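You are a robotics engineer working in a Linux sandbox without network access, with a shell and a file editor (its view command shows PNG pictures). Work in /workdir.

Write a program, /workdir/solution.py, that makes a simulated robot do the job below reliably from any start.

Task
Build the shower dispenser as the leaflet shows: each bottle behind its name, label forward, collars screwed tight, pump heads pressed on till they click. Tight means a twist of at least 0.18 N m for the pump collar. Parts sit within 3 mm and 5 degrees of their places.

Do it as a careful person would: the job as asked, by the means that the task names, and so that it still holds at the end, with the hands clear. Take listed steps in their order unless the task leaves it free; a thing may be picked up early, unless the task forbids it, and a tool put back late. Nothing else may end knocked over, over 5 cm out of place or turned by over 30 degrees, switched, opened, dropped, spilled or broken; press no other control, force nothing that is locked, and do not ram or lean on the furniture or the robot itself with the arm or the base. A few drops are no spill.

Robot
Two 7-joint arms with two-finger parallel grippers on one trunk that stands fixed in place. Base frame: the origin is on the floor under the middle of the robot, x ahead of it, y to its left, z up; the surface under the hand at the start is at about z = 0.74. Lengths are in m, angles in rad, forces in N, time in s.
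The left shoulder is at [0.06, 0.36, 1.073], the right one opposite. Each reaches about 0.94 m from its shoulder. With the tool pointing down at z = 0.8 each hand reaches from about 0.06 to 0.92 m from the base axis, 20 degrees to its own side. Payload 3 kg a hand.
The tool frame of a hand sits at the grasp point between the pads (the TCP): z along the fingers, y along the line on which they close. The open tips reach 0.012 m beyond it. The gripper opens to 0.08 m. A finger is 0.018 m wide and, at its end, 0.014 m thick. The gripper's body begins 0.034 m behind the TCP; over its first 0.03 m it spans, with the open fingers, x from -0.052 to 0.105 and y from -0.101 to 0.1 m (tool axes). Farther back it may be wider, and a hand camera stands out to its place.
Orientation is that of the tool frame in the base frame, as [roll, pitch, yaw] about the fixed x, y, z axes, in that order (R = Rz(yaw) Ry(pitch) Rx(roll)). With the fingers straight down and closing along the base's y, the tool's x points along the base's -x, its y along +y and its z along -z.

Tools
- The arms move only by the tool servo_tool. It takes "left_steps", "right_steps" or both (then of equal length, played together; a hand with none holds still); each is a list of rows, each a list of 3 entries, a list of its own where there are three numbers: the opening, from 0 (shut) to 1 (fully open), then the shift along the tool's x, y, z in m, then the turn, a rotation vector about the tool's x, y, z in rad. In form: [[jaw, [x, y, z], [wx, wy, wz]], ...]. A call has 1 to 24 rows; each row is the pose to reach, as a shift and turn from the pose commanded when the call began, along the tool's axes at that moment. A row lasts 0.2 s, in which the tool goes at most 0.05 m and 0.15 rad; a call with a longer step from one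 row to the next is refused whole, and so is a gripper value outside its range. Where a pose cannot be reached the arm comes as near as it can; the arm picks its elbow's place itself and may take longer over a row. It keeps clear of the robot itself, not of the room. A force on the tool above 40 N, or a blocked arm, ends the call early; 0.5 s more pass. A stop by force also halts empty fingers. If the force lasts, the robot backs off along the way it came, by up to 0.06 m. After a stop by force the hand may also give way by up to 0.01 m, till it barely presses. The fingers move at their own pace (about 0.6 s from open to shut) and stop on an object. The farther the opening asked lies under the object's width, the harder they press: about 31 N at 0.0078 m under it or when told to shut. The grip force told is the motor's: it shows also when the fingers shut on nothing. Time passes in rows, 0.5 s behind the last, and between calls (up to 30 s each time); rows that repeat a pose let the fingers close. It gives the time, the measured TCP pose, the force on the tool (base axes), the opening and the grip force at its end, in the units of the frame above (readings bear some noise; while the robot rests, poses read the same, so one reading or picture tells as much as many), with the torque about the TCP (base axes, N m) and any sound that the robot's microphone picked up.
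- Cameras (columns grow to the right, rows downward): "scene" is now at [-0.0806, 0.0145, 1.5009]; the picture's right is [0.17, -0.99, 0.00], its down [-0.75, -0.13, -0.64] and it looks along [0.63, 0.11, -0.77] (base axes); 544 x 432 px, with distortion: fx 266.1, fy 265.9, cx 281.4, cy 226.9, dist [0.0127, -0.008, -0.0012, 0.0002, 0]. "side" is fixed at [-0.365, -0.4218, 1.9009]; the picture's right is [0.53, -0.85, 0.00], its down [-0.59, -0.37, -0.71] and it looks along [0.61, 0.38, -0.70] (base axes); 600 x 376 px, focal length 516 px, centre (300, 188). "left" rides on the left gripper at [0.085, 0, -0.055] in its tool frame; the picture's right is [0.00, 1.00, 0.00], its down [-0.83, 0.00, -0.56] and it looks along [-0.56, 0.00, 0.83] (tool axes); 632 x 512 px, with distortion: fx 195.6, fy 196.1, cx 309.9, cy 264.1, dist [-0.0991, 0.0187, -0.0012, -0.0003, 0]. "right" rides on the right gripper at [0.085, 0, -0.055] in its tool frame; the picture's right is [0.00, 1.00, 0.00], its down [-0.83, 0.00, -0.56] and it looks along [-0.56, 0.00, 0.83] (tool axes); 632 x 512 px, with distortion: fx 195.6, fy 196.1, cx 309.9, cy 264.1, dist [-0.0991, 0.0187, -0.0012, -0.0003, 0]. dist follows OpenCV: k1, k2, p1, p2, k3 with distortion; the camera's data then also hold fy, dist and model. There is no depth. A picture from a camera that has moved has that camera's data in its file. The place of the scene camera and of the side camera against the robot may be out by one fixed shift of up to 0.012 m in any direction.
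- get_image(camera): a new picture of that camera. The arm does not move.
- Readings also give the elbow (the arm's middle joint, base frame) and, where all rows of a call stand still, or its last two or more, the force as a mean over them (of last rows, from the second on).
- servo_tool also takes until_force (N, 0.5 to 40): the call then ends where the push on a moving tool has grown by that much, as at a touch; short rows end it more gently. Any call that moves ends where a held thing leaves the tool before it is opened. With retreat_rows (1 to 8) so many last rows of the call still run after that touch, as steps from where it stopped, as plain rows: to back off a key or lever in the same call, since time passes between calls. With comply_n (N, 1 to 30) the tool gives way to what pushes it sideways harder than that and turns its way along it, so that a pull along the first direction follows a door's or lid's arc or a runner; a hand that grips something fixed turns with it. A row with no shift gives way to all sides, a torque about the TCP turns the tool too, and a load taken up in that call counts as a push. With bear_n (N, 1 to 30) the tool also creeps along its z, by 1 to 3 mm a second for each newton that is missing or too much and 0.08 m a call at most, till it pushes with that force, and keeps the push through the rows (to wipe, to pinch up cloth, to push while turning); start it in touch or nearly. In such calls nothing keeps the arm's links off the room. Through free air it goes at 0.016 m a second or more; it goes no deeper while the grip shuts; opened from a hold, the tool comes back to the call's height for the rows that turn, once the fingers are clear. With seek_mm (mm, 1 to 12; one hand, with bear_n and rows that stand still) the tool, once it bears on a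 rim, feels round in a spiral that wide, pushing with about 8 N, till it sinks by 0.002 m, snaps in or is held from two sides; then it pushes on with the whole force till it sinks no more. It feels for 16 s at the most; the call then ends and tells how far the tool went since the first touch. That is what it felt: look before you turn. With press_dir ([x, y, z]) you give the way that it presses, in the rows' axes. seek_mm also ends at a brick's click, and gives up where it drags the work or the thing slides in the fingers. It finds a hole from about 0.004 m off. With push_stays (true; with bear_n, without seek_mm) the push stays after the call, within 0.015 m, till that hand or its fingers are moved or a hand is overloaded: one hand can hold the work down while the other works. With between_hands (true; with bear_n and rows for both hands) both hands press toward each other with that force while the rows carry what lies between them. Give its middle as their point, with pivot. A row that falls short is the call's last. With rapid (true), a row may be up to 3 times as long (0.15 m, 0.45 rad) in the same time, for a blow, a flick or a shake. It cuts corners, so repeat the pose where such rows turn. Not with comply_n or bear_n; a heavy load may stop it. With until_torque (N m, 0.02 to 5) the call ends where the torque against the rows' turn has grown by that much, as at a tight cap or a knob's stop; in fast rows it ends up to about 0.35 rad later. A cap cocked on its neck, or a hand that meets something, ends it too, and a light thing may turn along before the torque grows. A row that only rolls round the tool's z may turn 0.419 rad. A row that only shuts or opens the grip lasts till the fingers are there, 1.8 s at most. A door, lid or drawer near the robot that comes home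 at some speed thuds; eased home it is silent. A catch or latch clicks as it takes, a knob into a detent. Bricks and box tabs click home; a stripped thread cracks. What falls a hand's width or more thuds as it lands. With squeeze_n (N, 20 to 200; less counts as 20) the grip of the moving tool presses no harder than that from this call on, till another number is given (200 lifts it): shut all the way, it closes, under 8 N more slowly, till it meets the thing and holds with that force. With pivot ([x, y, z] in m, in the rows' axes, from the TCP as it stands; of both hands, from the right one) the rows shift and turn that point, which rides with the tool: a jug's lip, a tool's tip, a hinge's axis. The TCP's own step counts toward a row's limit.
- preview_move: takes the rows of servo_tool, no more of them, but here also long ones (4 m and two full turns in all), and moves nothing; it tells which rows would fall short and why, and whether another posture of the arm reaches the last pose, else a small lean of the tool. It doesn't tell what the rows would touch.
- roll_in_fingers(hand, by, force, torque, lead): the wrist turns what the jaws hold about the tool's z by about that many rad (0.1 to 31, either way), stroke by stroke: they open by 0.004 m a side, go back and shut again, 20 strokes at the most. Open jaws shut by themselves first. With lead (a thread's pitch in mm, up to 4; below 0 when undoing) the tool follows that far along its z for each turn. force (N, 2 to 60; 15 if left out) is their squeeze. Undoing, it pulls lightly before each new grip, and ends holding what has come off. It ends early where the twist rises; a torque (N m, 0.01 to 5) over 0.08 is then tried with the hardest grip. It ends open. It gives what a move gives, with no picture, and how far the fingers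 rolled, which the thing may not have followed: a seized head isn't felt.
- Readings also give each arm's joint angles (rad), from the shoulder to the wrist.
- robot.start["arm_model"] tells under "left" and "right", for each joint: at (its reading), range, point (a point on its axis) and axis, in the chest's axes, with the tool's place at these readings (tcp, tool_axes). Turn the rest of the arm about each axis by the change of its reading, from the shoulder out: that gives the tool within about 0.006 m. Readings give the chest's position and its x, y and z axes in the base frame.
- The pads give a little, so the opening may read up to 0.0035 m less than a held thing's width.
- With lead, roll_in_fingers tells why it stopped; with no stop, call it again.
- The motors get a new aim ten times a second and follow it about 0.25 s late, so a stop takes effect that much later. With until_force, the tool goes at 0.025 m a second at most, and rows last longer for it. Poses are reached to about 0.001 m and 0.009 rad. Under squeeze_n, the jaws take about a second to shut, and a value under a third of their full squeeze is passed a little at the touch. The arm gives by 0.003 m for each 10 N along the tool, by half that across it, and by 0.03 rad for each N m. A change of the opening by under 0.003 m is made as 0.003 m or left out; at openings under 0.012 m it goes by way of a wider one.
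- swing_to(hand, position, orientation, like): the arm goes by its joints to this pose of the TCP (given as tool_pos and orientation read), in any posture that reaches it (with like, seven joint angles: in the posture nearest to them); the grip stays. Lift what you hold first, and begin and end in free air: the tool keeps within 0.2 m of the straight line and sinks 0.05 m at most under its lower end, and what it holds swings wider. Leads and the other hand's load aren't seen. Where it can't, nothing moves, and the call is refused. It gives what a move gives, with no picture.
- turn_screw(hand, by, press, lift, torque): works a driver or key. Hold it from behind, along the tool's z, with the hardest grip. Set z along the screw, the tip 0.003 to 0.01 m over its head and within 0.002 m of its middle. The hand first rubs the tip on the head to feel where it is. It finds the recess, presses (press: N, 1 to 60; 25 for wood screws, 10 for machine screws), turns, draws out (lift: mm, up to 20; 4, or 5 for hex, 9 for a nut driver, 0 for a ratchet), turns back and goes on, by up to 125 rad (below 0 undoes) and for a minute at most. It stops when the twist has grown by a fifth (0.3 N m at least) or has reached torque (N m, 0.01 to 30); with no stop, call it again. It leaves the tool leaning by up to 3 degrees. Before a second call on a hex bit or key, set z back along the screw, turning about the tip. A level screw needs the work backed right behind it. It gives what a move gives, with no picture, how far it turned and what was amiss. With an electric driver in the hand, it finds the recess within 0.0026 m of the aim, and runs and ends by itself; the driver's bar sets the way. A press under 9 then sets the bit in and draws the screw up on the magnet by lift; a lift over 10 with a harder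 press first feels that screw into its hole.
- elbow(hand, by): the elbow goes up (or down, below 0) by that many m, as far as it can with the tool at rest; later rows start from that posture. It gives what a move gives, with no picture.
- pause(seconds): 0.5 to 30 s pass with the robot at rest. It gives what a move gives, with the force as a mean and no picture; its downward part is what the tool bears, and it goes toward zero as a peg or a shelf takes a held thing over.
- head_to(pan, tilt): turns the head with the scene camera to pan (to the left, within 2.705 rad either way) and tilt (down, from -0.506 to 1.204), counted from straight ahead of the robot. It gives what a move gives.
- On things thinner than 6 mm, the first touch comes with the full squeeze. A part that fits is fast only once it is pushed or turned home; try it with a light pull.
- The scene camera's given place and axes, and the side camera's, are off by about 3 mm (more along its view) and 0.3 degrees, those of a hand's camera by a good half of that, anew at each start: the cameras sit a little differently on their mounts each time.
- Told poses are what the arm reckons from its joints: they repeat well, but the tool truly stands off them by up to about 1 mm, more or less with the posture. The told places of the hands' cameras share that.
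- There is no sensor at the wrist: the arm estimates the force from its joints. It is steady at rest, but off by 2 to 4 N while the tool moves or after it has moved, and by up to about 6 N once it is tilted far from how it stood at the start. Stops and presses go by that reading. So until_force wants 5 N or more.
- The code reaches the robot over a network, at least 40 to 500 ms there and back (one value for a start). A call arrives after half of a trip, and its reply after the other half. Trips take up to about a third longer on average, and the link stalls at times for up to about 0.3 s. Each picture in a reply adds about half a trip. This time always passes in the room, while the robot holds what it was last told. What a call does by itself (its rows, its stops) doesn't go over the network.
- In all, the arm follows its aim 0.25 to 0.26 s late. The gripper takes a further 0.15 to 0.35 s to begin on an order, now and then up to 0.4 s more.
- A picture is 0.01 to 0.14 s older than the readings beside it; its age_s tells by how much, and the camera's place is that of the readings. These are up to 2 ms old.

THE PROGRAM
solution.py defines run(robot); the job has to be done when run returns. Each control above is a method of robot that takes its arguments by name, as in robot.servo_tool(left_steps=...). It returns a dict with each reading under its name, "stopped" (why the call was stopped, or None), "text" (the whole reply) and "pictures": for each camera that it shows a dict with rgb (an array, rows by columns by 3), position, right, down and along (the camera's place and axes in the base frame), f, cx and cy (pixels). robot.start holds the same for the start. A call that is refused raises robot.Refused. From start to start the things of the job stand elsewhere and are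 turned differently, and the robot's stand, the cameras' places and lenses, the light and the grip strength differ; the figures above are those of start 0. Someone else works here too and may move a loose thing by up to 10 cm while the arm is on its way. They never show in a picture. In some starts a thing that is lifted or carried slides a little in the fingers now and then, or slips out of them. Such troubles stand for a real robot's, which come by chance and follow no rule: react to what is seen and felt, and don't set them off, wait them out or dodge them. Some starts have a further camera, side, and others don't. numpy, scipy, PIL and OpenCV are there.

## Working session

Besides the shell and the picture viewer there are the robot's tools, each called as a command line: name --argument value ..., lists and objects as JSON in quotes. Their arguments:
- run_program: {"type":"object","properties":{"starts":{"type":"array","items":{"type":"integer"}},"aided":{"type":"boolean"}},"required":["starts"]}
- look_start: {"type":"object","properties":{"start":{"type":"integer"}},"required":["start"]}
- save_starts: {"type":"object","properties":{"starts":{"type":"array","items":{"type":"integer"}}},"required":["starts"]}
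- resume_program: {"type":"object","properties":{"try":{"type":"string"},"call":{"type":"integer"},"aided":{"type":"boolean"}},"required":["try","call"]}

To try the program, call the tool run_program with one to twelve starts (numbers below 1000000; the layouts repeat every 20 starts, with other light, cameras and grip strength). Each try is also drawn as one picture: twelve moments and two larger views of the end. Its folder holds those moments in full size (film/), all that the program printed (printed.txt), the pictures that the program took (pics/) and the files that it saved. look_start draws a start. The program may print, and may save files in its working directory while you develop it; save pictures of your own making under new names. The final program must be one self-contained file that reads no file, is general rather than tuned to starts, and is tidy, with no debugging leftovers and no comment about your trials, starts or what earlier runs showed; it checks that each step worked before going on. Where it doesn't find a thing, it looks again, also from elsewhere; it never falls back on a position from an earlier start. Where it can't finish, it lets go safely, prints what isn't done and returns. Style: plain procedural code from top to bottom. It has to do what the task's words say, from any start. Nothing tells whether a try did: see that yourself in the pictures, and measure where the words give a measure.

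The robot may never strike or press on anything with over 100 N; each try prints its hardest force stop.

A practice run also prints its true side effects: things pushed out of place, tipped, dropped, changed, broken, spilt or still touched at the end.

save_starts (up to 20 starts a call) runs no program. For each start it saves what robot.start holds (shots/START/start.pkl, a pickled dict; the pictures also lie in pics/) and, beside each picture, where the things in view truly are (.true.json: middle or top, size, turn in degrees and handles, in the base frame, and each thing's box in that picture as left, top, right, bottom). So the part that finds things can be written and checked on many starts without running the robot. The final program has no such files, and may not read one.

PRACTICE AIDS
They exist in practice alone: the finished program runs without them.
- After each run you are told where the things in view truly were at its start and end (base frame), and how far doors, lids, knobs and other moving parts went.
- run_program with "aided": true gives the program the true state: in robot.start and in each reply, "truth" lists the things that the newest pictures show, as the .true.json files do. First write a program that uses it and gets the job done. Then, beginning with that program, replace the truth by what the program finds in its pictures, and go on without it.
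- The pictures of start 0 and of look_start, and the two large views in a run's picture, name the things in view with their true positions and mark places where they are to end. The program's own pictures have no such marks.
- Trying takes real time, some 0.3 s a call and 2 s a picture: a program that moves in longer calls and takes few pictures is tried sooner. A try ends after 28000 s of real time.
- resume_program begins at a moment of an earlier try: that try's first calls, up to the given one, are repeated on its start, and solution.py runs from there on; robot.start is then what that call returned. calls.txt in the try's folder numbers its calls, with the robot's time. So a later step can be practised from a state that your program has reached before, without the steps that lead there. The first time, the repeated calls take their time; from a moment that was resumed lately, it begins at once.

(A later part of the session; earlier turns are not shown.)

```bash
cd /workdir && cat src/dev.py && cat build.sh && cat tmp/mkdrop.sh && cat tmp/inj_drop.py && cat tmp/sumd.sh
```

```text
# ================================================================ development wrapper
import pickle, time, traceback, functools
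np.set_printoptions(precision=1, suppress=True, linewidth=220)
LOG = []
LOGF = open('log.txt', 'w')
DEV = SimpleNamespace(truth=None, calls=0, depth=0, tq='', cpu=time.process_time())
NAME = {'bottle': 'bottle', 'bar': 'locking bar', 'pump': 'dispenser pump', 'collar': 'pump collar', 'head': 'pump head'}


def say(*a):
    t = world.reply['time'] if hasattr(world, 'reply') else 0
    print('%4.0f #%d' % (t, DEV.calls), ' ' * DEV.depth, *a, file=LOGF)
    LOGF.flush()


def rel(T):
    if T is None:
        return 'None'
    R = inv(world.kit) @ T
    return '(%.1f %.1f %.1f y%.0f l%.1f)' % (*(R[:3, 3] * 1000), yaw_of(R) / DEG, lean_of(R) / DEG)


def off(thing):
    if DEV.truth is None or thing.pose is None:
        return ''
    c = []
    for e in DEV.truth:
        if NAME[thing.kind] in e['name'] and 'foot_top_z' in e:
            T = shift(e['centre'][0], e['centre'][1], e['foot_top_z'][0]) @ spin(z=(e['yaw'] + 90) * DEG)
            c.append((T @ shift(0.0085) if thing.kind == 'head' else T, e))
    if not c:
        return 'no truth'
    T, e = min(c, key=lambda x: norm(x[0][:3, 3] - thing.pose[:3, 3]))
    return 'err %s y%.0f true tilt %s' % ((thing.pose - T)[:3, 3] * 1000, wrap(yaw_of(thing.pose) - yaw_of(T)) / DEG, e['tilt'])


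class Spy:
    def __init__(self, robot):
        self.robot, self.start, self.Refused = robot, robot.start, robot.Refused

    def __getattr__(self, name):
        def call(**kw):
            r = getattr(self.robot, name)(**kw)
            DEV.calls += 1
            if 'truth' in r and r.get('pictures'):
                DEV.truth = r['truth']
            LOG.append(dict(call=name, n=DEV.calls, kw={k: v for k, v in kw.items() if 'steps' not in k},
                            r={k: v for k, v in r.items() if k not in ('truth', 'pictures', 'text')}))
            if name == 'get_image':
                p = dict(r['pictures'][kw['camera']])
                p['png'] = cv2.imencode('.webp', p.pop('rgb'), [cv2.IMWRITE_WEBP_QUALITY, 101])[1] if False else cv2.imencode('.png', p.pop('rgb'), [cv2.IMWRITE_PNG_COMPRESSION, 3])[1]
                DEV.pic = p
            if r.get('heard'):
                say('HEARD', r['heard'])
            if r.get('stopped') and 'as much as was asked' not in r['stopped']:
                say('STOP', r['stopped'])
            for k in r if name != 'elbow' else ():
                if not k.startswith(('left_', 'right_', 'chest', 'head ', 'stopped', 'time', 'text', 'truth', 'pictures', 'taken', 'heard', 'stops so', 'hardest')) and 'allow a turn' not in k:
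                    say('NOTE', k, str(r[k])[:100])
            if 'until_torque' in kw and r['stopped']:
                DEV.tq = r['stopped'][11:17]
            return r
        return call


def _init(self, message):
    Exception.__init__(self, message)
    say('TROUBLE', message)
Trouble.__init__ = _init


def hook(name, after=None, before=None):
    inner = globals()[name]
    @functools.wraps(inner)
    def outer(*a, **k):
        if before:
            before(*a, **k)
        out = inner(*a, **k)
        if after:
            after(out, *a, **k)
        return out
    globals()[name] = outer


def _snap(view, hand):
    LOG.append(dict(tag=traceback.extract_stack()[-5].name + '/' + traceback.extract_stack()[-3].name, hand=hand, pic=DEV.pic, T=view['tool'].copy(), opening=view['opening'], truth=DEV.truth,
                    n=DEV.calls, time=world.reply['time'], kit=world.kit, caddy=getattr(world, 'caddy', None), mount=dict(world.mount), bias=dict(world.bias), origin=getattr(world, 'origin', None),
                    things=[dict(vars(t)) for t in world.things], held=[t is world.held for t in world.things], in_hand=getattr(world, 'in_hand', None)))


def gdesc(g):
    if np.isinf(g.cost):
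        return 'NONE'
    return '%s cost %.1f tilt %.0f yaw %.0f open %.0f' % (g.hand, g.cost, lean_of(g.take @ DOWN) / DEG, yaw_of(g.take @ DOWN) / DEG, g.opening * 1000)


hook('snapshot', _snap)
hook('find_kit', lambda out, v: say('kit', None if out is None else (out[:3, 3] * 1000, round(yaw_of(out) / DEG, 2))))
hook('calibrate', lambda out, h, v, s: say('calibrated', h, out[:3, 3] * 1000, round(yaw_of(out) / DEG, 2)))
hook('survey', lambda out: [say('found', t.kind, rel(t.pose), t.hue and round(t.hue, 2), round(t.label_weight, 1), off(t)) for t in world.things])
hook('install', lambda out, t, s, b=None: say('INSTALLED' if out else 'NOT YET', t.kind, rel(t.pose), off(t), 'cpu %.0f' % (time.process_time() - DEV.cpu)), lambda t, s, b=None: say('== install', t.kind, s, rel(t.pose)))
hook('pick', lambda out, t, g: say('picked', 'open %.1f' % (reading(g.hand, 'opening') * 1000), reading(g.hand, 'grip_force')), lambda t, g: say('pick', gdesc(g), rel(g.goal)))
hook('check_loose_parts', lambda out, v, t: say('hover', rel(t.pose), off(t)))
def _held(out, t, v):
    d = untwist(inv(t.pose) @ out)
    say('held change', d[:3] * 1000, d[3:] / DEG, off(SimpleNamespace(kind=t.kind, pose=out)))
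hook('fit_held', _held)
hook('seat_over', lambda out, b, g, v: say('seat', rel(out), 'base', off(b)))
hook('lower', lambda out, t, h, g, b: say('lowered dz %.1f' % ((world.aim[h] @ world.in_hand - out)[2, 3] * 1000), reading(h, 'contact_force')))
hook('press_down', lambda out, h, d: say('pressed', reading(h, 'contact_force'), rel(world.aim[h])))
hook('see_at', lambda out, t, g, v: say('seen', rel(t.pose), '%.2f' % DEV.sup, off(t)))
hook('stroke', lambda out, h, p, lo, hi, s: (say('stroke %.0f squeeze %d twist %.2f' % ((hi - lo) / DEG, s, out), DEV.tq), setattr(DEV, 'tq', '')))
hook('locate', lambda out, ts, *a: DEV.miss and say('locate', ts[0].kind, [rel(t.pose) for t in DEV.miss]), lambda ts, *a: setattr(DEV, 'miss', [t for t in ts if t.pose is None]))
hook('is_fast', lambda out, h: DEV.was or say('NOTE PULL', out, DEV.sup), lambda h: setattr(DEV, 'was', world.fast))
hook('lose', lambda out, t, p: say('LOSE', t.kind))
hook('plan_relay', lambda out, t, g: say('RELAY', rel(out.goal)))
_fit = fit
def fit(*a, **k):
    out = _fit(*a, **k)
    DEV.fit = out
    return out
hook('follow_caddy', lambda out, v: say('caddy', rel(world.caddy), '%.2f %.2f %.2f' % (yaw_of(inv(world.kit) @ world.caddy) / DEG, *DEV.fit[1:]), 'LOST' if out is None else ''))
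hook('fit_seated', lambda out, t, s, v: setattr(DEV, 'sup', out[1]))
_run = run


def run(robot):
    try:
        _run(Spy(robot))
    except Exception as error:
        traceback.print_exc(file=LOGF)
        print('CRASH', repr(error)[:100])
    say('END cpu %.0f' % (time.process_time() - DEV.cpu))
    pickle.dump(LOG, open('log.pkl', 'wb'))
#!/bin/bash
cd /workdir
if [ "$1" = dev ]; then cat src/[a-z]_*.py src/dev.py > solution.py; else cat src/[a-z]_*.py > solution.py; fi
python3 -m py_compile solution.py && wc -l solution.py; rm -rf __pycache__
#!/bin/bash
# mkdrop.sh KINDS SHARE RANGE GIVEUP LASTSTAGE
cd /workdir && ./build.sh dev && cat tmp/inj_drop.py >> solution.py && cat >> solution.py <<E
DROP_KINDS, DROP_SHARE, DROP_RANGE, DROP_GIVE_UP = '$1'.split(), $2, $3, $4
_build = build
class _Enough(Exception): pass
class _List(list):
    def remove(self, name):
        if name == '$5': raise _Enough
def build(undone):
    try: _build(_List())
    except _Enough: undone.clear()
E

# ---- practice: let parts go in the middle of their carry
DROP = SimpleNamespace(rng=None, done=[], armed=None)
_pick = pick
def pick(thing, grasp):
    _pick(thing, grasp)
    if DROP.rng is None:
        DROP.rng = np.random.default_rng(int(world.robot.start['left_tool_pos'][0] * 1e4) + int(world.robot.start['pictures']['left']['f'] * 100))
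    DROP.armed = None
    if thing.kind in DROP_KINDS and not any(t is thing for t in DROP.done) and DROP.rng.uniform() < DROP_SHARE:
        DROP.armed = DROP.rng.uniform(*DROP_RANGE)
    DROP.done.append(thing)
_servo = servo
def servo(hand, poses, opening=None, **options):
    if DROP.armed is None or not world.held or norm((poses[-1] - world.aim[hand])[:2, 3]) < 0.03:
        return _servo(hand, poses, opening, **options)
    k = int(DROP.armed * len(poses)) - 1
    say('NOTE DROP', world.held.kind, 'at %.2f' % DROP.armed)
    DROP.armed = None
    poses = (list(poses) + [poses[-1]] * 4)[:max(k, 0) + 3]
    steps = [untwist(inv(world.aim[hand]) @ T) for T in poses]
    rows = [[0.0 if i < k else float((world.width + 0.006) / 0.08), d[:3].tolist(), d[3:].tolist()] for i, d in enumerate(steps)]
    world.reply = world.robot.servo_tool(**{f'{hand}_steps': rows})
    world.aim[hand] = poses[-1]
    set_jaws(hand, 0)
    raise Trouble('INJECTED drop')
_look_round = look_round
def look_round(thing):
    t0 = time.process_time()
    _look_round(thing)
    say('NOTE round', thing.kind, rel(thing.pose), 'cpu %.0f' % (time.process_time() - t0), [(e['name'][-14:], np.round(1000 * apply(inv(world.kit), np.array(e['centre']))), e['yaw'], e['tilt']) for e in DEV.truth or () if NAME[thing.kind] in e['name']])
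    if thing.pose is None:
        DROP.failed = getattr(DROP, 'failed', 0) + 1
        if DROP.failed >= DROP_GIVE_UP:
            raise RuntimeError('not found')
python3 /workdir/tmp/sum.py "$1" | grep -v "LOSE\|INJECTED\|locate\|thud\|clicks 0\|NOTE DROP\|RELAY" | sed 's/ cpu.*//; s/ err \[.*//; s/NOTE //' | cut -c1-120 | awk '{k=$0; sub(/^.*#[0-9]+ /,"",k); if (c[k]++<2 || /=====/) print; if (/=====/) delete c}'
```

```bash
cd /workdir && wc -l src/*.py && cat src/a_base.py src/b_shapes.py
```

```text
  150 src/a_base.py
  265 src/aided1.py
  137 src/b_shapes.py
  265 src/c_vision.py
  196 src/d_parts.py
  136 src/dev.py
  283 src/e_plan.py
  136 src/f_move.py
  487 src/g_steps.py
  127 src/v0.py
 2182 total
"""Builds the shower dispenser as its leaflet shows.

Order of work: three bottles into the caddy, the locking bar over their necks, three pumps,
three collars screwed tight, three pump heads pressed on.

Everything is found by laying models of the parts on the edges in the hand cameras' pictures.
Poses are 4 x 4 matrices in the base frame. The kit frame lies on the board under the middle of
the caddy, with the name plates toward -x. A part's frame lies in the middle of its foot, with
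its label or spout toward -x.
"""
from functools import lru_cache
from itertools import islice, product
from types import SimpleNamespace

import cv2
import numpy as np
from numpy.linalg import inv, norm
from scipy.spatial.transform import Rotation

DEG = np.pi / 180
HANDS = ('left', 'right')
SIDE = {'left': 1, 'right': -1}
DOWN = np.diag([-1.0, 1.0, -1.0, 1.0])

# What the program knows at present: the robot, its last reply, the kit, the parts, the hands.
world = SimpleNamespace()


class Trouble(Exception):
    """A step did not go as it should."""


# ---------------------------------------------------------------- poses and solids

def shift(x=0.0, y=0.0, z=0.0):
    T = np.eye(4)
    T[:3, 3] = x, y, z
    return T


def spin(x=0.0, y=0.0, z=0.0):
    T = np.eye(4)
    T[:3, :3] = cv2.Rodrigues(np.array([x, y, z], float))[0]
    return T


def twist(d):
    return shift(*d[:3]) @ spin(*d[3:])


def untwist(T):
    return np.r_[T[:3, 3], Rotation.from_matrix(T[:3, :3]).as_rotvec()]


def apply(T, P):
    return P @ T[:3, :3].T + T[:3, 3]


def wrap(angle):
    return (angle + np.pi) % (2 * np.pi) - np.pi


def yaw_of(T):
    return np.arctan2(T[1, 0], T[0, 0])


def lean_of(T):
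    return np.arccos(np.clip(T[2, 2], -1, 1))


def grid(*axes):
    return np.stack(np.meshgrid(*axes, indexing='ij'), -1).reshape(-1, len(axes))


def span(reach, step):
    return step * np.arange(-round(reach / step), round(reach / step) + 1)


def box(x, y, z0, z1, at=np.eye(4)):
    """A solid is (is it round, pose of its middle, half sizes)."""
    return False, at @ shift(z=(z0 + z1) / 2), np.array([x, y, z1 - z0]) / 2


def rod(diameter, z0, z1, at=np.eye(4)):
    return True, at @ shift(z=(z0 + z1) / 2), np.array([diameter, diameter, z1 - z0]) / 2


def placed(solids, T):
    return [(is_round, T @ middle, half) for is_round, middle, half in solids]


def line_points(a, b, step):
    """Rows of point and tangent along a line."""
    a, b = np.array(a, float), np.array(b, float)
    n = max(1, round(norm(b - a) / step))
    points = a + np.outer((np.arange(n) + 0.5) / n, b - a)
    return np.hstack([points, np.tile((b - a) / norm(b - a), (n, 1))])


def carried(T, edges):
    return np.hstack([apply(T, edges[:, :3]), edges[:, 3:] @ T[:3, :3].T])


def rims(solid, step):
    """Points and tangents on the sharp edges of a solid; a flat one has a single rim."""
    is_round, T, (a, b, c) = solid
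    levels = (c, -c) if c else (0,)
    if is_round:
        t = np.linspace(0, 2 * np.pi, max(10, int(2 * np.pi * a / step)), endpoint=False)
        lines = [np.c_[a * np.cos(t), a * np.sin(t), 0 * t + z, -np.sin(t), np.cos(t), 0 * t] for z in levels]
    else:
        corners = [(a, b), (-a, b), (-a, -b), (a, -b)]
        lines = [line_points((*corners[i - 1], z), (*corners[i], z), step) for i in range(4) for z in levels]
        lines += [line_points((x, y, -c), (x, y, c), step) for x, y in corners if c]
    return carried(T, np.vstack(lines))


def flanks(solid, eye, step):
    """Points and tangents on the two lines that bound a rod as seen from eye."""
    _, T, (radius, _, c) = solid
    x, y, _ = (eye - T[:3, 3]) @ T[:3, :3]
    aside = np.arccos(min(1, radius / max(np.hypot(x, y), 1e-9)))
    feet = [(radius * np.cos(t), radius * np.sin(t)) for t in np.arctan2(y, x) + np.array([aside, -aside])]
    return carried(T, np.vstack([line_points((*foot, -c), (*foot, c), step) for foot in feet]))


def hidden(P, eye, solids, grow):
    """Which points have one of the solids between them and the eye."""
    out = np.zeros(len(P), bool)
    for is_round, T, half in solids:
        half = half + grow
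        p = (P - T[:3, 3]) @ T[:3, :3]
        d = (eye - T[:3, 3]) @ T[:3, :3] - p + 1e-12
        t0, t1 = (-half - p) / d, (half - p) / d
        enter, leave = np.minimum(t0, t1).max(1), np.maximum(t0, t1).min(1)
        if is_round:
            a, b = (d[:, :2] ** 2).sum(1), (p[:, :2] * d[:, :2]).sum(1)
            root = np.sqrt(np.maximum(b * b - a * ((p[:, :2] ** 2).sum(1) - half[0] ** 2), 0))
            enter, leave = np.maximum(enter, (-b - root) / a), np.minimum(leave, (-b + root) / a)
        out |= np.maximum(enter, 0) < np.minimum(leave, 1)
    return out


def ring(diameter, z, at=np.eye(4)):
    return rod(diameter, z, z, at)


def model(step, sharp=(), blunt=(), marks=()):
    """A shape made of solids with sharp rims, solids without, and flat marks on them."""
    return dict(step=step, solids=[*sharp, *blunt], edges=np.vstack([rims(s, step) for s in (*sharp, *marks)]))


# ---------------------------------------------------------------- the kit and the hand

SLOTS = (-0.068, 0.0, 0.068)
POSTS = (-0.105, 0.105)
RACK = box(0.036, 0.1696, 0, 0.0798, shift(0.06, -0.24))
FIXTURES = [RACK] + [box(0.05, 0.007, 0, 0.008, shift(-0.14, y)) for y in (-0.034, 0.034)]
LEAFLET = box(0.4, 1.2, 0, 0.3, shift(0.42))
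BOARD = model(0.006, [box(0.319, 0.699, -0.012, 0, shift(-0.03))] + FIXTURES,
              marks=[box(0.3126, 0.6926, 0, 0, shift(-0.03))])
CADDY = model(0.006, [box(0.062, 0.236, 0, 0.0297)] + [rod(0.0078, 0.0297, 0.13, shift(0, y)) for y in POSTS],
              marks=[box(0.0395, 0.0476, 0.0297, 0.0297, shift(0, y)) for y in SLOTS])
SPOUT = shift(z=0.0137) @ spin(y=-90 * DEG)
SHAPES = {
    'bottle': model(0.003, [box(0.0374, 0.0454, 0, 0.0948), rod(0.0259, 0.0948, 0.1162)],
                    marks=[ring(0.0175, 0.1162)]),
    'bar': model(0.004, [box(0.0397, 0.2355, 0, 0.008)],
                 marks=[ring(0.0289, 0.008, shift(0, y)) for y in SLOTS]
                 + [ring(0.0092, 0.008, shift(0, y)) for y in POSTS]),
    'pump': model(0.002, [rod(0.0117, 0.078, 0.0961)],
                  [rod(0.0047, 0, 0.05), rod(0.0152, 0.055, 0.0765), rod(0.0251, 0.0765, 0.078),
                   rod(0.0068, 0.0961, 0.1031)], [ring(0.0251, 0.078), ring(0.0052, 0.1041)]),
    'collar': model(0.002, [], [rod(0.034, 0.0008, 0.0138)],
                    [ring(0.0332, 0.0003), ring(0.0334, 0.0143), ring(0.0129, 0.0143)]),
    'head': model(0.002, [], [rod(0.0203, 0, 0.0168), rod(0.0052, 0.009, 0.0276, SPOUT)],
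                  [ring(0.0202, 0), ring(0.0179, 0.0181),
                   ring(0.0052, 0.0103, SPOUT), ring(0.0052, 0.0276, SPOUT)]),
}
LABEL = rims(box(0.0474, 0.0381, 0.0189, 0.0189, shift(z=0.057) @ spin(y=-90 * DEG)), 0.003)
LABELLED = dict(SHAPES['bottle'], edges=np.vstack([SHAPES['bottle']['edges'], LABEL]))


def shape_of(thing):
    """A part's model; a bottle's has the label once it is known on which face that is."""
    return LABELLED if thing.label_weight >= 0.5 else SHAPES[thing.kind]


def grip(tip, width, ways, spare=0.024, ahead=0.0, across=0.0):
    """A way to hold a part: the height of the finger tips over its foot, its width there, the turns of the
    hand about it in degrees, how much wider the jaws open, and how far off its axis they take it."""
    return SimpleNamespace(spot=(ahead, across, tip), width=width, ways=ways, spare=spare)


ANY = range(0, 360, 5)
PAST_SPOUT = [way + turn for way in (0, 180) for turn in (0, -10, 10, -20, 20, -28, 28)]

# The first grip of a kind is the best; the others serve where room is short, the bar's last one by two holes.
GRIPS = {
    'bottle': [grip(0.097, 0.026, ANY)],
    'bar': [grip(tip, 0.04, [90, 270]) for tip in (-0.005, 0.0015)]
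           + [grip(0.002, 0.0454, [0, 180], 0.009, across=0.034)],
    'pump': [grip(0.08, 0.012, ANY)],
    'collar': [grip(0.002, 0.034, ANY, 0.016), grip(0.004, 0.034, ANY, 0.016, ahead=-0.006)],
    'head': [grip(0.002, 0.0204, ways, 0.016) for ways in ([0, 180], PAST_SPOUT)]
            + [grip(0.005, 0.0204, PAST_SPOUT, 0.016, ahead=-0.005)],
}
# A bottle that has fallen over may also be taken by its body, if need be by its upper edges alone.
BODY_GRIPS = [grip(tip, width, [way + turn for turn in (0, 180, -10, 10, 170, 190)[:6 if ahead else 2]], ahead=ahead)
              for ahead in (0, -0.017, 0.017) for tip in (0.07, 0.04, 0.012)
              for width, way in ((0.0454, 0), (0.0374, 90))]

# alike: turns after which the part looks the same
# seat: height of its foot in the dispenser, over the board
# above: how far over its seat it is lined up
# slack: how far over its seat it may be let go
KINDS = {
    'bottle': SimpleNamespace(alike=[0], seat=0.007, above=0.03, slack=0.004),
    'bar': SimpleNamespace(alike=[0, 180], seat=0.102, above=0.035, slack=0.005),
    'pump': SimpleNamespace(alike=ANY, seat=0.047, above=0.084, slack=0.005),
    'collar': SimpleNamespace(alike=ANY, seat=0.12, above=0.036, slack=0.02),
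    'head': SimpleNamespace(alike=[0], seat=0.143, above=0.015, slack=0.0065),
}
SCREWED_SEAT = 0.114
PITCH = 0.003

# Where parts are kept in the kit.
STORES = {'bar': [shift(-0.14, 0, 0.008)], 'pump': [shift(0.06, y, 0.004) for y in (-0.18, -0.24, -0.3)]}


def toppled(kind, turn, lean):
    """A part turned about its axis and tipped over by so many degrees, resting on the ground."""
    points = np.vstack([rims(solid, 0.001)[:, :3] for solid in SHAPES[kind]['solids']])
    T = spin(y=lean * DEG) @ spin(z=turn * DEG)
    x, y, _ = apply(T, np.array([0, 0, 0.055]))
    return shift(-x, -y, -apply(T, points)[:, 2].min()) @ T


# How parts can rest on the ground, the likeliest first: standing, lying, leaning on something.
RESTS = {
    'bottle': [[np.eye(4)], [toppled('bottle', turn, 90) for turn in (0, 90)],
               [toppled('bottle', turn, lean) for turn in (0, 90) for lean in (*range(12, 85, 11), 101, 112)]],
    'bar': [[np.eye(4)], [shift(z=0.008)]],
    'pump': [[toppled('pump', 0, lean) for lean in (82.5, 109)],
             [toppled('pump', 0, lean) for lean in range(10, 75, 9)]],
    'collar': [[np.eye(4)]],
    'head': [[np.eye(4)]],
}

# The outline of one black finger pad as the hand's camera sees it, from the pad's gripping face.
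PAD = np.vstack([line_points(a, b, 0.0005) for a, b in (
    ((-0.009, 0.002, -0.0054), (-0.009, 0.0065, -0.0054)),
    ((0.009, 0.002, 0.0092), (0.009, 0.007, 0.0092)),
    ((-0.007, 0.008, -0.006), (0.006, 0.008, -0.006)),
    ((0.0089, 0.0094, -0.004), (0.0089, 0.0093, 0.007)))])


def pad_edges(opening):
    edges = carried(shift(y=opening / 2), PAD)
    return np.vstack([edges, edges * [1, -1, 1, 1, -1, 1]])


def hand_solids(opening):
    """What of the hand can stand in its own camera's way."""
    tips = [box(0.019, 0.015, -0.0065, 0.0095, shift(y=s * (opening / 2 + 0.007))) for s in (1, -1)]
    roots = [box(0.022, 0.024, -0.04, -0.003, shift(y=s * (opening / 2 + 0.019))) for s in (1, -1)]
    return tips + roots + [box(0.05, 0.22, -0.1, -0.029)]


def shell(x0, x1, y0, y1, z0, z1, step):
    """Points on the sides and the leading face of a block in the tool frame."""
    P = grid(*[np.linspace(a, b, int((b - a) / step) + 2) for a, b in ((x0, x1), (y0, y1), (z0, z1))])
    return P[np.isin(P[:, 0], (x0, x1)) | np.isin(P[:, 1], (y0, y1)) | (P[:, 2] == z1)]


PALM = np.vstack([shell(-0.024, 0.024, -0.104, 0.104, -0.1, -0.034, 0.01),
                  shell(-0.033, 0.033, -0.035, 0.035, -0.115, -0.08, 0.012),
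                  shell(-0.045, 0.045, -0.045, 0.045, -0.2, -0.115, 0.02),
                  shell(-0.053, -0.03, -0.017, 0.017, -0.086, -0.044, 0.012),
                  shell(0.06, 0.113, -0.015, 0.015, -0.087, -0.05, 0.01)])
FINGER = np.vstack([grid(np.linspace(-0.009, 0.009, 5), np.linspace(0, 0.014 + 0.26 * (0.012 - z), 4), [z])
                    for z in np.linspace(0.012, -0.034, 10)])


def hand_points(opening):
    finger = FINGER + [0, opening / 2, 0]
    return np.vstack([PALM, finger, finger * [1, -1, 1]])
```

```bash
cd /workdir && cat src/c_vision.py src/d_parts.py
```

```text
# ---------------------------------------------------------------- edges in pictures

COARSE = ((8, (4, 3, 2)), (5, (2, 1.5, 1)), (3, (1, 0.7, 0.6)), (2, (0.6, 0.6)))
FINE = COARSE[1:]


def camera_pose(picture):
    T = shift(*picture['position'])
    axes = np.array([picture['right'], picture['down'], picture['along']]).T
    T[:3, :3] = Rotation.from_matrix(axes).as_matrix()
    return T


def make_view(picture, hand, tool, opening):
    """A picture with its camera, and a field of its edges' directions as doubled angles."""
    smooth = cv2.GaussianBlur(np.asarray(picture['rgb'], np.float32), (0, 0), 0.7)
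    gx, gy = (cv2.Sobel(smooth, -1, dx, 1 - dx, scale=1 / 8) for dx in (1, 0))
    xx, yy, xy = (gx * gx).sum(2), (gy * gy).sum(2), (gx * gy).sum(2)
    field = np.dstack([yy - xx, -2 * xy]) / (xx + yy + faint(smooth.mean(2)) ** 2)[..., None]
    view = dict(hand=hand, tool=tool, opening=opening, smooth=smooth, dist=[float(k) for k in picture['dist']],
                focal=np.float32([picture['f'], picture['fy']]), centre=np.float32([picture['cx'], picture['cy']]))
    for solid in hand_solids(opening):
        corners = pixels(view, apply(inv(world.mount[hand]), rims(solid, 0.005)[:, :3]))
        cv2.fillConvexPoly(field, cv2.convexHull(np.clip(corners, -2000, 2000).astype(np.int32)), (0, 0))
    view['field'] = cv2.GaussianBlur(field, (0, 0), 1.0)
    return view


def faint(brightness):
    """The slope at which an edge counts half."""
    return 0.05 * brightness + 1.2


def camera_of(view):
    return view['tool'] @ world.mount[view['hand']]


def pixels(view, C):
    """Pixel positions of points given in the camera's axes."""
    k1, k2, p1, p2, k3 = view['dist']
    z = np.maximum(C[..., 2], 1e-3)
    x, y = np.clip(C[..., 0] / z, -4, 4), np.clip(C[..., 1] / z, -4, 4)
    r = x * x + y * y
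    g = 1 + r * (k1 + r * (k2 + r * k3))
    return np.stack([x * g + 2 * p1 * x * y + p2 * (r + 2 * x * x),
                     y * g + 2 * p2 * x * y + p1 * (r + 2 * y * y)], -1) * view['focal'] + view['centre']


def sample(image, uv):
    return cv2.remap(image, uv.astype(np.float32), None, cv2.INTER_LINEAR)


def colours(view, P):
    return sample(view['smooth'], pixels(view, apply(inv(camera_of(view)), P))[None])[0]


def in_sight(P, view, blockers):
    """Which points the picture shows, past the hand itself and the given solids."""
    camera = camera_of(view)
    C = apply(inv(camera), P)
    uv = pixels(view, C)
    inside = (C[:, 2] > 0.02) & (uv > 8).all(1) & (uv < np.array(view['smooth'].shape[1::-1]) - 9).all(1)
    fingers = placed(hand_solids(view['opening']), view['tool'])
    return inside & ~hidden(P, camera[:3, 3], blockers + fingers, 0.0004)


def outline(shape, pose, eye):
    """The edges that a shape turns toward the eye."""
    eye = apply(inv(pose), eye)
    edges = np.vstack([shape['edges']] + [flanks(s, eye, shape['step']) for s in shape['solids'] if s[0]])
    return carried(pose, edges[~hidden(edges[:, :3], eye, shape['solids'], -0.0002)])


def shown_edges(shape, pose, view, blockers):
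    edges = outline(shape, pose, camera_of(view)[:3, 3])
    return edges[in_sight(edges[:, :3], view, blockers)]


def matches(view, edges, reach):
    """For each model point: how a shift of it moves it across its edge (px per m), and the
    offsets (px) and strengths of the picture's edges on that cross line."""
    camera = camera_of(view)
    C = apply(inv(camera), edges[:, :3])
    uv = pixels(view, C)
    J = np.stack([pixels(view, C + 1e-5 * axis) - uv for axis in camera[:3, :3]], -1) / 1e-5
    along = np.einsum('nij,nj->ni', J, edges[:, 3:])
    along /= norm(along, axis=1, keepdims=True) + 1e-9
    across = along[:, ::-1] * [1, -1]
    s = np.arange(-reach - 1.0, reach + 1.1, 0.5)
    line = uv[:, None] + across[:, None] * s[:, None]
    profile = sum(sample(view['smooth'], line + k * along[:, None]) for k in (-1, 0, 1)) / 3
    slope = norm(profile[:, 2:] - profile[:, :-2], axis=2)
    a, b, c = slope[:, :-2], slope[:, 1:-1], slope[:, 2:]
    peak = (b > a) & (b >= c)
    # Overexposed white spreads a little beyond its true edge.
    glare = 0.35 * np.diff(1.0 * (profile[:, [0, -1]].mean(2) > 251))
    offset = peak * (s[2:-2] + glare + 0.25 * (a - c) / np.minimum(a - 2 * b + c, -1e-6))
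    strength = peak * b ** 2 / (b ** 2 + faint(profile[:, 2:-2].mean(2)) ** 2)
    return np.einsum('ni,nij->nj', across, J), offset, strength


def levers(frame, edges, rate):
    """How the points' offsets change with a small shift and turn in the axes of frame."""
    rate = rate @ frame[:3, :3]
    return np.hstack([rate, np.cross(apply(inv(frame), edges[:, :3]), rate)])


def settle(rows, sigma, gone, spreads):
    """The robust least squares step that lays model points on picture edges, held back by a
    prior of width sigma, and how well each point then lies on an edge."""
    J, offset, strength = (np.vstack(part) for part in zip(*rows))
    stiffness = 1 / np.square(sigma)
    step = np.zeros(len(sigma))
    for spread in spreads:
        weight = strength * np.exp(-0.5 * ((offset - (J @ step)[:, None]) / spread) ** 2)
        total = weight.sum(1)
        A = J * (total / (total + 0.15))[:, None]
        target = (weight * offset).sum(1) / (total + 1e-9)
        step = np.linalg.solve(A.T @ J + np.diag(stiffness), A.T @ target - stiffness * gone)
    return step, weight.max(1)


def fit(shape, pose, views, blockers, frame, sigma, schedule=FINE):
    """Moves pose, within sigma in the axes of frame, till the shape lies on the pictures' edges.
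    Gives the pose, the share of the shown edges that the pictures bear out, and how much of the
    shape they show, 1 being about one whole view."""
    gone = np.zeros(6)
    for reach, spreads in schedule:
        rows = []
        for view in views:
            edges = shown_edges(shape, pose, view, blockers)
            if len(edges):
                rate, offset, strength = matches(view, edges, reach)
                rows.append((levers(frame, edges, rate), offset, strength))
        if not rows:
            return pose, 0.0, 0.0
        step, support = settle(rows, sigma, gone, spreads)
        pose = frame @ twist(step) @ inv(frame) @ pose
        frame = frame @ twist(step)
        gone += step
    return pose, support.mean(), len(support) / len(outline(shape, pose, camera_of(view)[:3, 3]))


def sweep(shape, pose, shifts, view):
    """How well the shape's edges lie along the picture's at each shift from pose."""
    camera = camera_of(view)
    edges = outline(shape, pose, camera[:3, 3])
    edges = carried(inv(camera), edges[::1 + len(edges) // 90])
    along = pixels(view, edges[:, :3] + 1e-4 * edges[:, 3:]) - pixels(view, edges[:, :3])
    angle = 2 * np.arctan2(along[:, 1], along[:, 0])
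    C = np.float32(edges[:, None, :3]) + np.float32(shifts @ camera[:3, :3])
    field = sample(view['field'], pixels(view, C))
    return (np.cos(angle) @ field[..., 0] + np.sin(angle) @ field[..., 1]) / len(edges)


def search(shape, turns, spots, views, count, apart, cell=0.07):
    """The best poses among all turns at all spots, no two nearer than apart."""
    cells = np.unique((spots - spots.min(0)) // cell, axis=0, return_inverse=True)[1].ravel()
    scores = np.zeros((len(turns), len(spots)))
    for index in range(cells.max() + 1):
        members = cells == index
        middle = spots[members].mean(0)
        for i, turn in enumerate(turns):
            scores[i, members] = sum(sweep(shape, shift(*middle) @ turn, spots[members] - middle, view)
                                     for view in views)
    best, poses = scores.max(0), []
    while len(poses) < count and best.max() > 0:
        j = best.argmax()
        poses.append(shift(*spots[j]) @ turns[scores[:, j].argmax()])
        best[norm(spots - spots[j], axis=1) <= apart] = 0
    return poses


# ---------------------------------------------------------------- the kit and the cameras

def of_kind(kind):
    return [t for t in world.things if t.kind == kind]


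def solids_of(things):
    return [s for t in things if t.pose is not None for s in placed(SHAPES[t.kind]['solids'], t.pose)]


def blockers_for(thing):
    return (placed(FIXTURES, world.kit) + placed(CADDY['solids'], world.caddy)
            + solids_of(t for t in world.things if t is not thing))


def kit_model(caddy=np.eye(4)):
    """The board with the caddy at the given pose on it."""
    return dict(BOARD, solids=BOARD['solids'] + placed(CADDY['solids'], caddy),
                edges=np.vstack([BOARD['edges'], carried(caddy, CADDY['edges'])]))


def find_kit(views):
    """The kit's pose on the table, or None."""
    turns = [spin(z=yaw) for yaw in span(30 * DEG, 3 * DEG)]
    spots = grid(np.arange(0.4, 0.92, 0.008), span(0.36, 0.008), [0.752])
    fits = [fit(kit_model(), pose, views, [], pose, [0.02, 0.02, 0.005, 1e-5, 1e-5, 0.05], COARSE)
            for pose in search(kit_model(), turns, spots, views, 4, 0.012, 0.2)]
    pose, support, _ = max(fits, key=lambda f: f[1], default=(None, 0, 0))
    return pose if support > 0.3 else None


def calibrate(hand, views, kit_sigma):
    """Finds how the camera really sits on the hand, from its own pads and from the kit.
    Gives the kit's pose as this arm reckons it."""
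    sigma = np.r_[0.002, 0.002, 0.004, 0.004, 0.004, 0.004, [kit_sigma] * 3, 1e-5, 1e-5, 5 * kit_sigma]
    kit, gone = world.kit, np.zeros(12)
    for reach, spreads in ((10, (6, 5, 4)),) + COARSE + COARSE[-1:]:
        rows = []
        for view in views:
            kit_edges = shown_edges(kit_model(), kit, view, [])
            pads = carried(view['tool'], pad_edges(view['opening']))
            for edges, on_kit in ((kit_edges, 1), (pads, 0)):
                rate, offset, strength = matches(view, edges, reach)
                J = np.hstack([-levers(camera_of(view), edges, rate), on_kit * levers(kit, edges, rate)])
                rows.append((J, offset, strength))
        step, support = settle(rows, sigma, gone, spreads)
        world.mount[hand] = world.mount[hand] @ twist(step[:6])
        kit = kit @ twist(step[6:])
        gone += step
    if support.mean() < 0.35:
        raise Trouble('the kit does not look as it should')
    return kit


def align(view):
    """Takes the arm's small error of place out of a view, by the kit that it shows."""
    kit, _, _ = fit(kit_model(inv(world.kit) @ world.caddy), world.kit, [view], solids_of(world.things),
                    view['tool'], [0.0005] * 3 + [0.0015] * 3, COARSE[2:])
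    correction = world.kit @ inv(kit)
    view['tool'] = correction @ view['tool']
    return correction


def follow_caddy(view):
    """Measures the caddy, which stands loose on the board, and moves along what sits in it.
    Gives that move, or None if the picture shows its place without it."""
    inside = [t for t in world.things if t.slot is not None]
    shape = dict(CADDY, solids=CADDY['solids'] + placed(solids_of(inside), inv(world.caddy)))
    blockers = placed(FIXTURES, world.kit) + solids_of(t for t in world.things if t.slot is None)

    def in_view(at):
        return len(shown_edges(shape, at, view, blockers)) >= 60

    if not in_view(world.caddy):
        return np.eye(4)
    pose, support, _ = fit(shape, world.caddy, [view], blockers, world.caddy, [0.0004] * 2 + [1e-5] * 3 + [0.005])
    if support < 0.35:
        turns = [spin(z=yaw_of(world.caddy) + yaw) for yaw in span(45 * DEG, 3 * DEG)]
        spots = apply(world.caddy, grid(span(0.12, 0.003), span(0.12, 0.003), [0]))
        fits = [fit(shape, guess, [view], blockers, guess, [0.004] * 2 + [1e-5] * 3 + [0.05], COARSE)
                for guess in [pose] + search(shape, turns, spots, [view], 5, 0.01)]
        elsewhere, share, _ = max(fits, key=lambda f: f[1] * in_view(f[0]))
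        if share > 0.45 and in_view(elsewhere):
            pose = elsewhere
        elif support < 0.24:
            return None
    change, world.caddy = pose @ inv(world.caddy), pose
    for thing in inside:
        thing.pose = change @ thing.pose
    return change


# ---------------------------------------------------------------- the parts in pictures

# Shares of a part's edges that the pictures bear out: enough to believe in it, and to look no further.
SURE, PLAIN = 0.42, 0.55


def redness(P, views, blockers):
    """How much redder than green the pictures are at these points."""
    seen = np.log(np.vstack([colours(view, P)[in_sight(P, view, blockers)] for view in views] + [np.ones((1, 3))]) + 1)
    return np.median(seen[:, 0] - seen[:, 1])


def bottle_hue(pose, views, blockers):
    """The redness of a bottle beside its label, against that of the grey board."""
    bare = np.vstack([grid(span(0.012, 0.012), [-0.0235, 0.0235], np.arange(0.015, 0.09, 0.015)),
                      grid([-0.0195, 0.0195], span(0.016, 0.008), [0.008, 0.088]),
                      grid([-0.014, 0.014], [-0.018, 0.018], [0.0956])])
    board = apply(world.kit, grid(np.arange(-0.17, 0.12, 0.02), span(0.32, 0.02), [0]))
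    blockers = blockers + placed(SHAPES['bottle']['solids'], pose)
    return redness(apply(pose, bare), views, blockers) - redness(board, views, blockers)


def read_label(bottle, view):
    """Weighs which broad face bears the print, and turns the bottle's frame to have it at -x."""
    eye = apply(inv(bottle.pose), camera_of(view)[:3, 3]) - [0, 0, 0.058]
    side = np.sign(eye[0])
    facing = (abs(eye[0]) - 0.019) / norm(eye)
    face = apply(bottle.pose, grid([side * 0.019], span(0.014, 0.002), np.arange(0.022, 0.089, 0.002)))
    seen = in_sight(face, view, blockers_for(bottle)).reshape(15, -1)
    count = seen.sum(0)
    shade = np.log(colours(view, face) + 10).reshape(15, -1, 3)
    profile = (shade * seen[..., None]).sum(0) / np.maximum(count, 1)[:, None]
    usable = np.minimum(np.minimum(count[4:], count[2:-2]), count[:-4]) >= 8
    if facing < 0.25 or usable.sum() < 15:
        return
    print_marks = norm(profile[4:] - 2 * profile[2:-2] + profile[:-4], axis=1)[usable].mean()
    bottle.label_weight -= side * facing * np.clip(np.log(print_marks / 0.045), -1, 1)
    if bottle.label_weight < 0:
        bottle.pose = bottle.pose @ spin(z=np.pi)
        bottle.label_weight *= -1


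def fit_resting(thing, pose, views, schedule=FINE, height=0.0001):
    """Fits a part that stands or lies still near pose."""
    shape = shape_of(thing)
    lean = 0.03 if lean_of(pose) > 10 * DEG or thing.kind == 'bar' else 0.004
    if lean > 0.01:
        height = max(height, 0.001)
    middle = apply(pose, shape['edges'][:, :3].mean(0))
    return fit(shape, pose, views, blockers_for(thing), shift(*middle),
               [0.004, 0.004, height, lean, lean, 0.2], schedule)


def fit_any_turn(thing, pose, views):
    """Fits a resting part near pose; a pump head's thin spout is sought all round it."""
    fits = [fit_resting(thing, pose, views, COARSE)]
    if thing.kind == 'head':
        spot = fits[0][0][:3, 3]
        turns = [spin(z=yaw) for yaw in span(180 * DEG, 5 * DEG)]
        fits += [fit_resting(thing, guess, views) for guess in search(SHAPES['head'], turns, spot[None], views, 1, 0)]
    return max(fits, key=lambda f: f[1])


def overlaps(thing, pose):
    """Whether the part at pose would take up the room of another, or of the caddy."""
    core = np.vstack([apply(middle, grid(*[span(0.6, 0.3)] * 3) * half)
                      for _, middle, half in placed(SHAPES[thing.kind]['solids'], pose)])
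    others = solids_of(t for t in world.things if t is not thing) + placed(CADDY['solids'], world.caddy)
    return any((np.abs(apply(inv(middle), core)) < 0.7 * half).all(1).any() for _, middle, half in others)


def neck_first(pose, views):
    """A lying bottle's pose, turned end for end if its colour goes on past its foot rather than into its neck."""
    axis = apply(pose, grid([0], [0], [-0.015, 0.009, 0.086, 0.11]))
    shades = np.log(np.array([colours(view, axis) for view in views]) + 10)
    at_foot, _, at_neck = np.abs(np.diff(shades, axis=1)).max(2).mean(0)
    return pose @ shift(z=0.0948) @ spin(x=np.pi) if at_neck > at_foot + 0.25 else pose


def recognise(thing, guesses, views, least):
    """Gives the part the guessed pose that the pictures bear out best, if any has the least support."""
    thing.label_weight, best = 0, None
    for guess in guesses:
        pose, support, shown = fit_resting(thing, guess, views, COARSE)
        if support <= least or shown < 0.55 or overlaps(thing, pose):
            continue
        if thing.hue is not None:
            hue = bottle_hue(pose, views, blockers_for(thing))
            if any(t.slot is None and abs(t.hue - hue) + 0.1 * (t.pose is not None) < abs(thing.hue - hue)
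                   for t in of_kind('bottle')):
                continue
        least, best = support, pose
    if best is None:
        return
    if thing.kind == 'bottle' and lean_of(best) > 60 * DEG:
        best = neck_first(best, views)
    thing.pose = fit_any_turn(thing, best, views)[0]
    for view in views if thing.kind == 'bottle' else ():
        read_label(thing, view)


def ground(P, margin=0.0):
    """The height of the board, or of the table beside it, under points."""
    _, middle, half = BOARD['solids'][0]
    on_board = (np.abs(apply(inv(world.kit @ middle), P))[:, :2] < half[:2] + margin).all(1)
    return world.kit[2, 3] - 2 * half[2] * ~on_board


def resting_spots(centre, reach, raised):
    """A fine grid round a point: of the free places on the board and the table or, if raised,
    of those on the tops of the bigger things that stand there."""
    spots = apply(world.kit, grid(np.arange(-0.28, 0.22, 0.004), span(0.48, 0.004), [0]))
    spots = spots[norm(spots[:, :2] - centre[:2], axis=1) < reach]
    spots[:, 2] = ground(spots)

    def over(middle, half, margin):
        return (np.abs(apply(inv(middle), spots))[:, :2] < half[:2] + margin).all(1)

    fixed = placed([RACK], world.kit) + placed(CADDY['solids'][:1], world.caddy)
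    if not raised:
        return spots[~np.any([over(middle, half, 0) for _, middle, half in fixed], axis=0)]
    built = [solid for solid in solids_of(t for t in world.things if t.slot is not None) if not solid[0]]
    return np.vstack([spots[over(middle, half, 0.012)] * [1, 1, 0] + [0, 0, middle[2, 3] + half[2] - sunk]
                      for _, middle, half in fixed + built for sunk in (0, 0.008, 0.016)])


def resting_guesses(kind, rests, spots, views):
    """The likeliest poses of a part in one of the given rests, turned any way."""
    upright = len(rests) == 1 and lean_of(rests[0]) == 0
    step = {'bar': 4, 'collar': 360}.get(kind, 15 if upright else 8)
    yaws = np.arange(0, 180 if upright and kind in ('bar', 'bottle') else 360, step) * DEG
    if not len(spots):
        return []
    return [pose for rest in rests
            for pose in search(SHAPES[kind], [spin(z=yaw) @ rest for yaw in yaws], spots, views, 8, 0.012)]


def guess_rounds(kind, views, centre, reach, thorough):
    """Ever more guesses at a part's pose, the likeliest first, each time with the support that settles it."""
    guesses = [world.kit @ store for store in STORES.get(kind, [])]
    yield guesses, SURE
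    for rests, raised in product(RESTS[kind], sorted({False, thorough})):
        guesses += resting_guesses(kind, rests, resting_spots(centre, reach, raised), views)
        yield guesses, PLAIN if thorough else SURE
    yield guesses, SURE


def locate(things, views, centre, reach, thorough=False):
    """Looks for parts of one kind where they are kept, then on the ground within reach of centre;
    if thorough, also on top of other things."""
    for guesses, least in guess_rounds(things[0].kind, views, centre, reach, thorough):
        for thing in things:
            if thing.pose is None:
                recognise(thing, guesses, views, least)
        if all(thing.pose is not None for thing in things):
            return


def fit_seated(thing, seat, views):
    """The pose and support of a part that should rest on its seat, or has stuck on its way there."""
    spots = seat[:3, 3] + grid(span(0.002, 0.001), span(0.002, 0.001), np.arange(-0.007, 0.025, 0.001))
    guesses = search(SHAPES[thing.kind], [shift(*-seat[:3, 3]) @ seat], spots, views, 3, 0.002)
    height = {'bottle': 0.0005, 'pump': 0.0005}.get(thing.kind, 0.001)
    fits = [fit_resting(thing, guess, views, height=height) for guess in [seat] + guesses]
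    return max(fits, key=lambda f: f[1] + 0.04 * (f is fits[0]))[:2]


def grip_frame(tool, pose):
    """A frame on the part's axis between the pads: y along their closing line, z along the axis."""
    y, axis = tool[:3, 1], pose[:3, 2]
    x = np.cross(y, axis) / norm(np.cross(y, axis))
    frame = shift(*(pose[:3, 3] + axis * ((tool[:3, 3] - pose[:3, 3]) @ axis)))
    frame[:3, :3] = np.array([x, y, np.cross(x, y)]).T
    return frame


def fit_held(thing, view):
    """The pose of the part in the fingers: as it was gripped, unless a slid one fits clearly better."""
    shape, blockers = shape_of(thing), blockers_for(thing)
    frame = grip_frame(view['tool'], thing.pose)
    swivels = thing.kind in ('bottle', 'head')
    gripped = fit(shape, thing.pose, [view], blockers, frame,
                  [0.0004, 0.0002, 0.0002, 0.006, 0.006, 0.05 if swivels else 0.003])
    about_grip = [shift(*-frame[:3, 3]) @ frame @ spin(y=pitch) @ spin(z=yaw) @ inv(frame) @ thing.pose
                  for pitch in span(21 * DEG, 3 * DEG) for yaw in span(30 * DEG * swivels, 6 * DEG)]
    spots = apply(frame, grid(span(0.007, 0.001), [0], np.arange(-0.011, 0.004, 0.001)))
    slid = max((fit(shape, guess, [view], blockers, grip_frame(view['tool'], guess),
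                    [0.002, 0.0003, 0.002, 0.008, 0.06, 0.1 if swivels else 0.003])
                for guess in [thing.pose] + search(shape, about_grip, spots, [view], 3, 0.002)),
               key=lambda f: f[1])
    pose, support, _ = slid if slid[1] > gripped[1] + 0.06 else gripped
    if support < 0.33:
        raise Trouble(f'the {thing.kind} is not seen in the fingers')
    return pose
```

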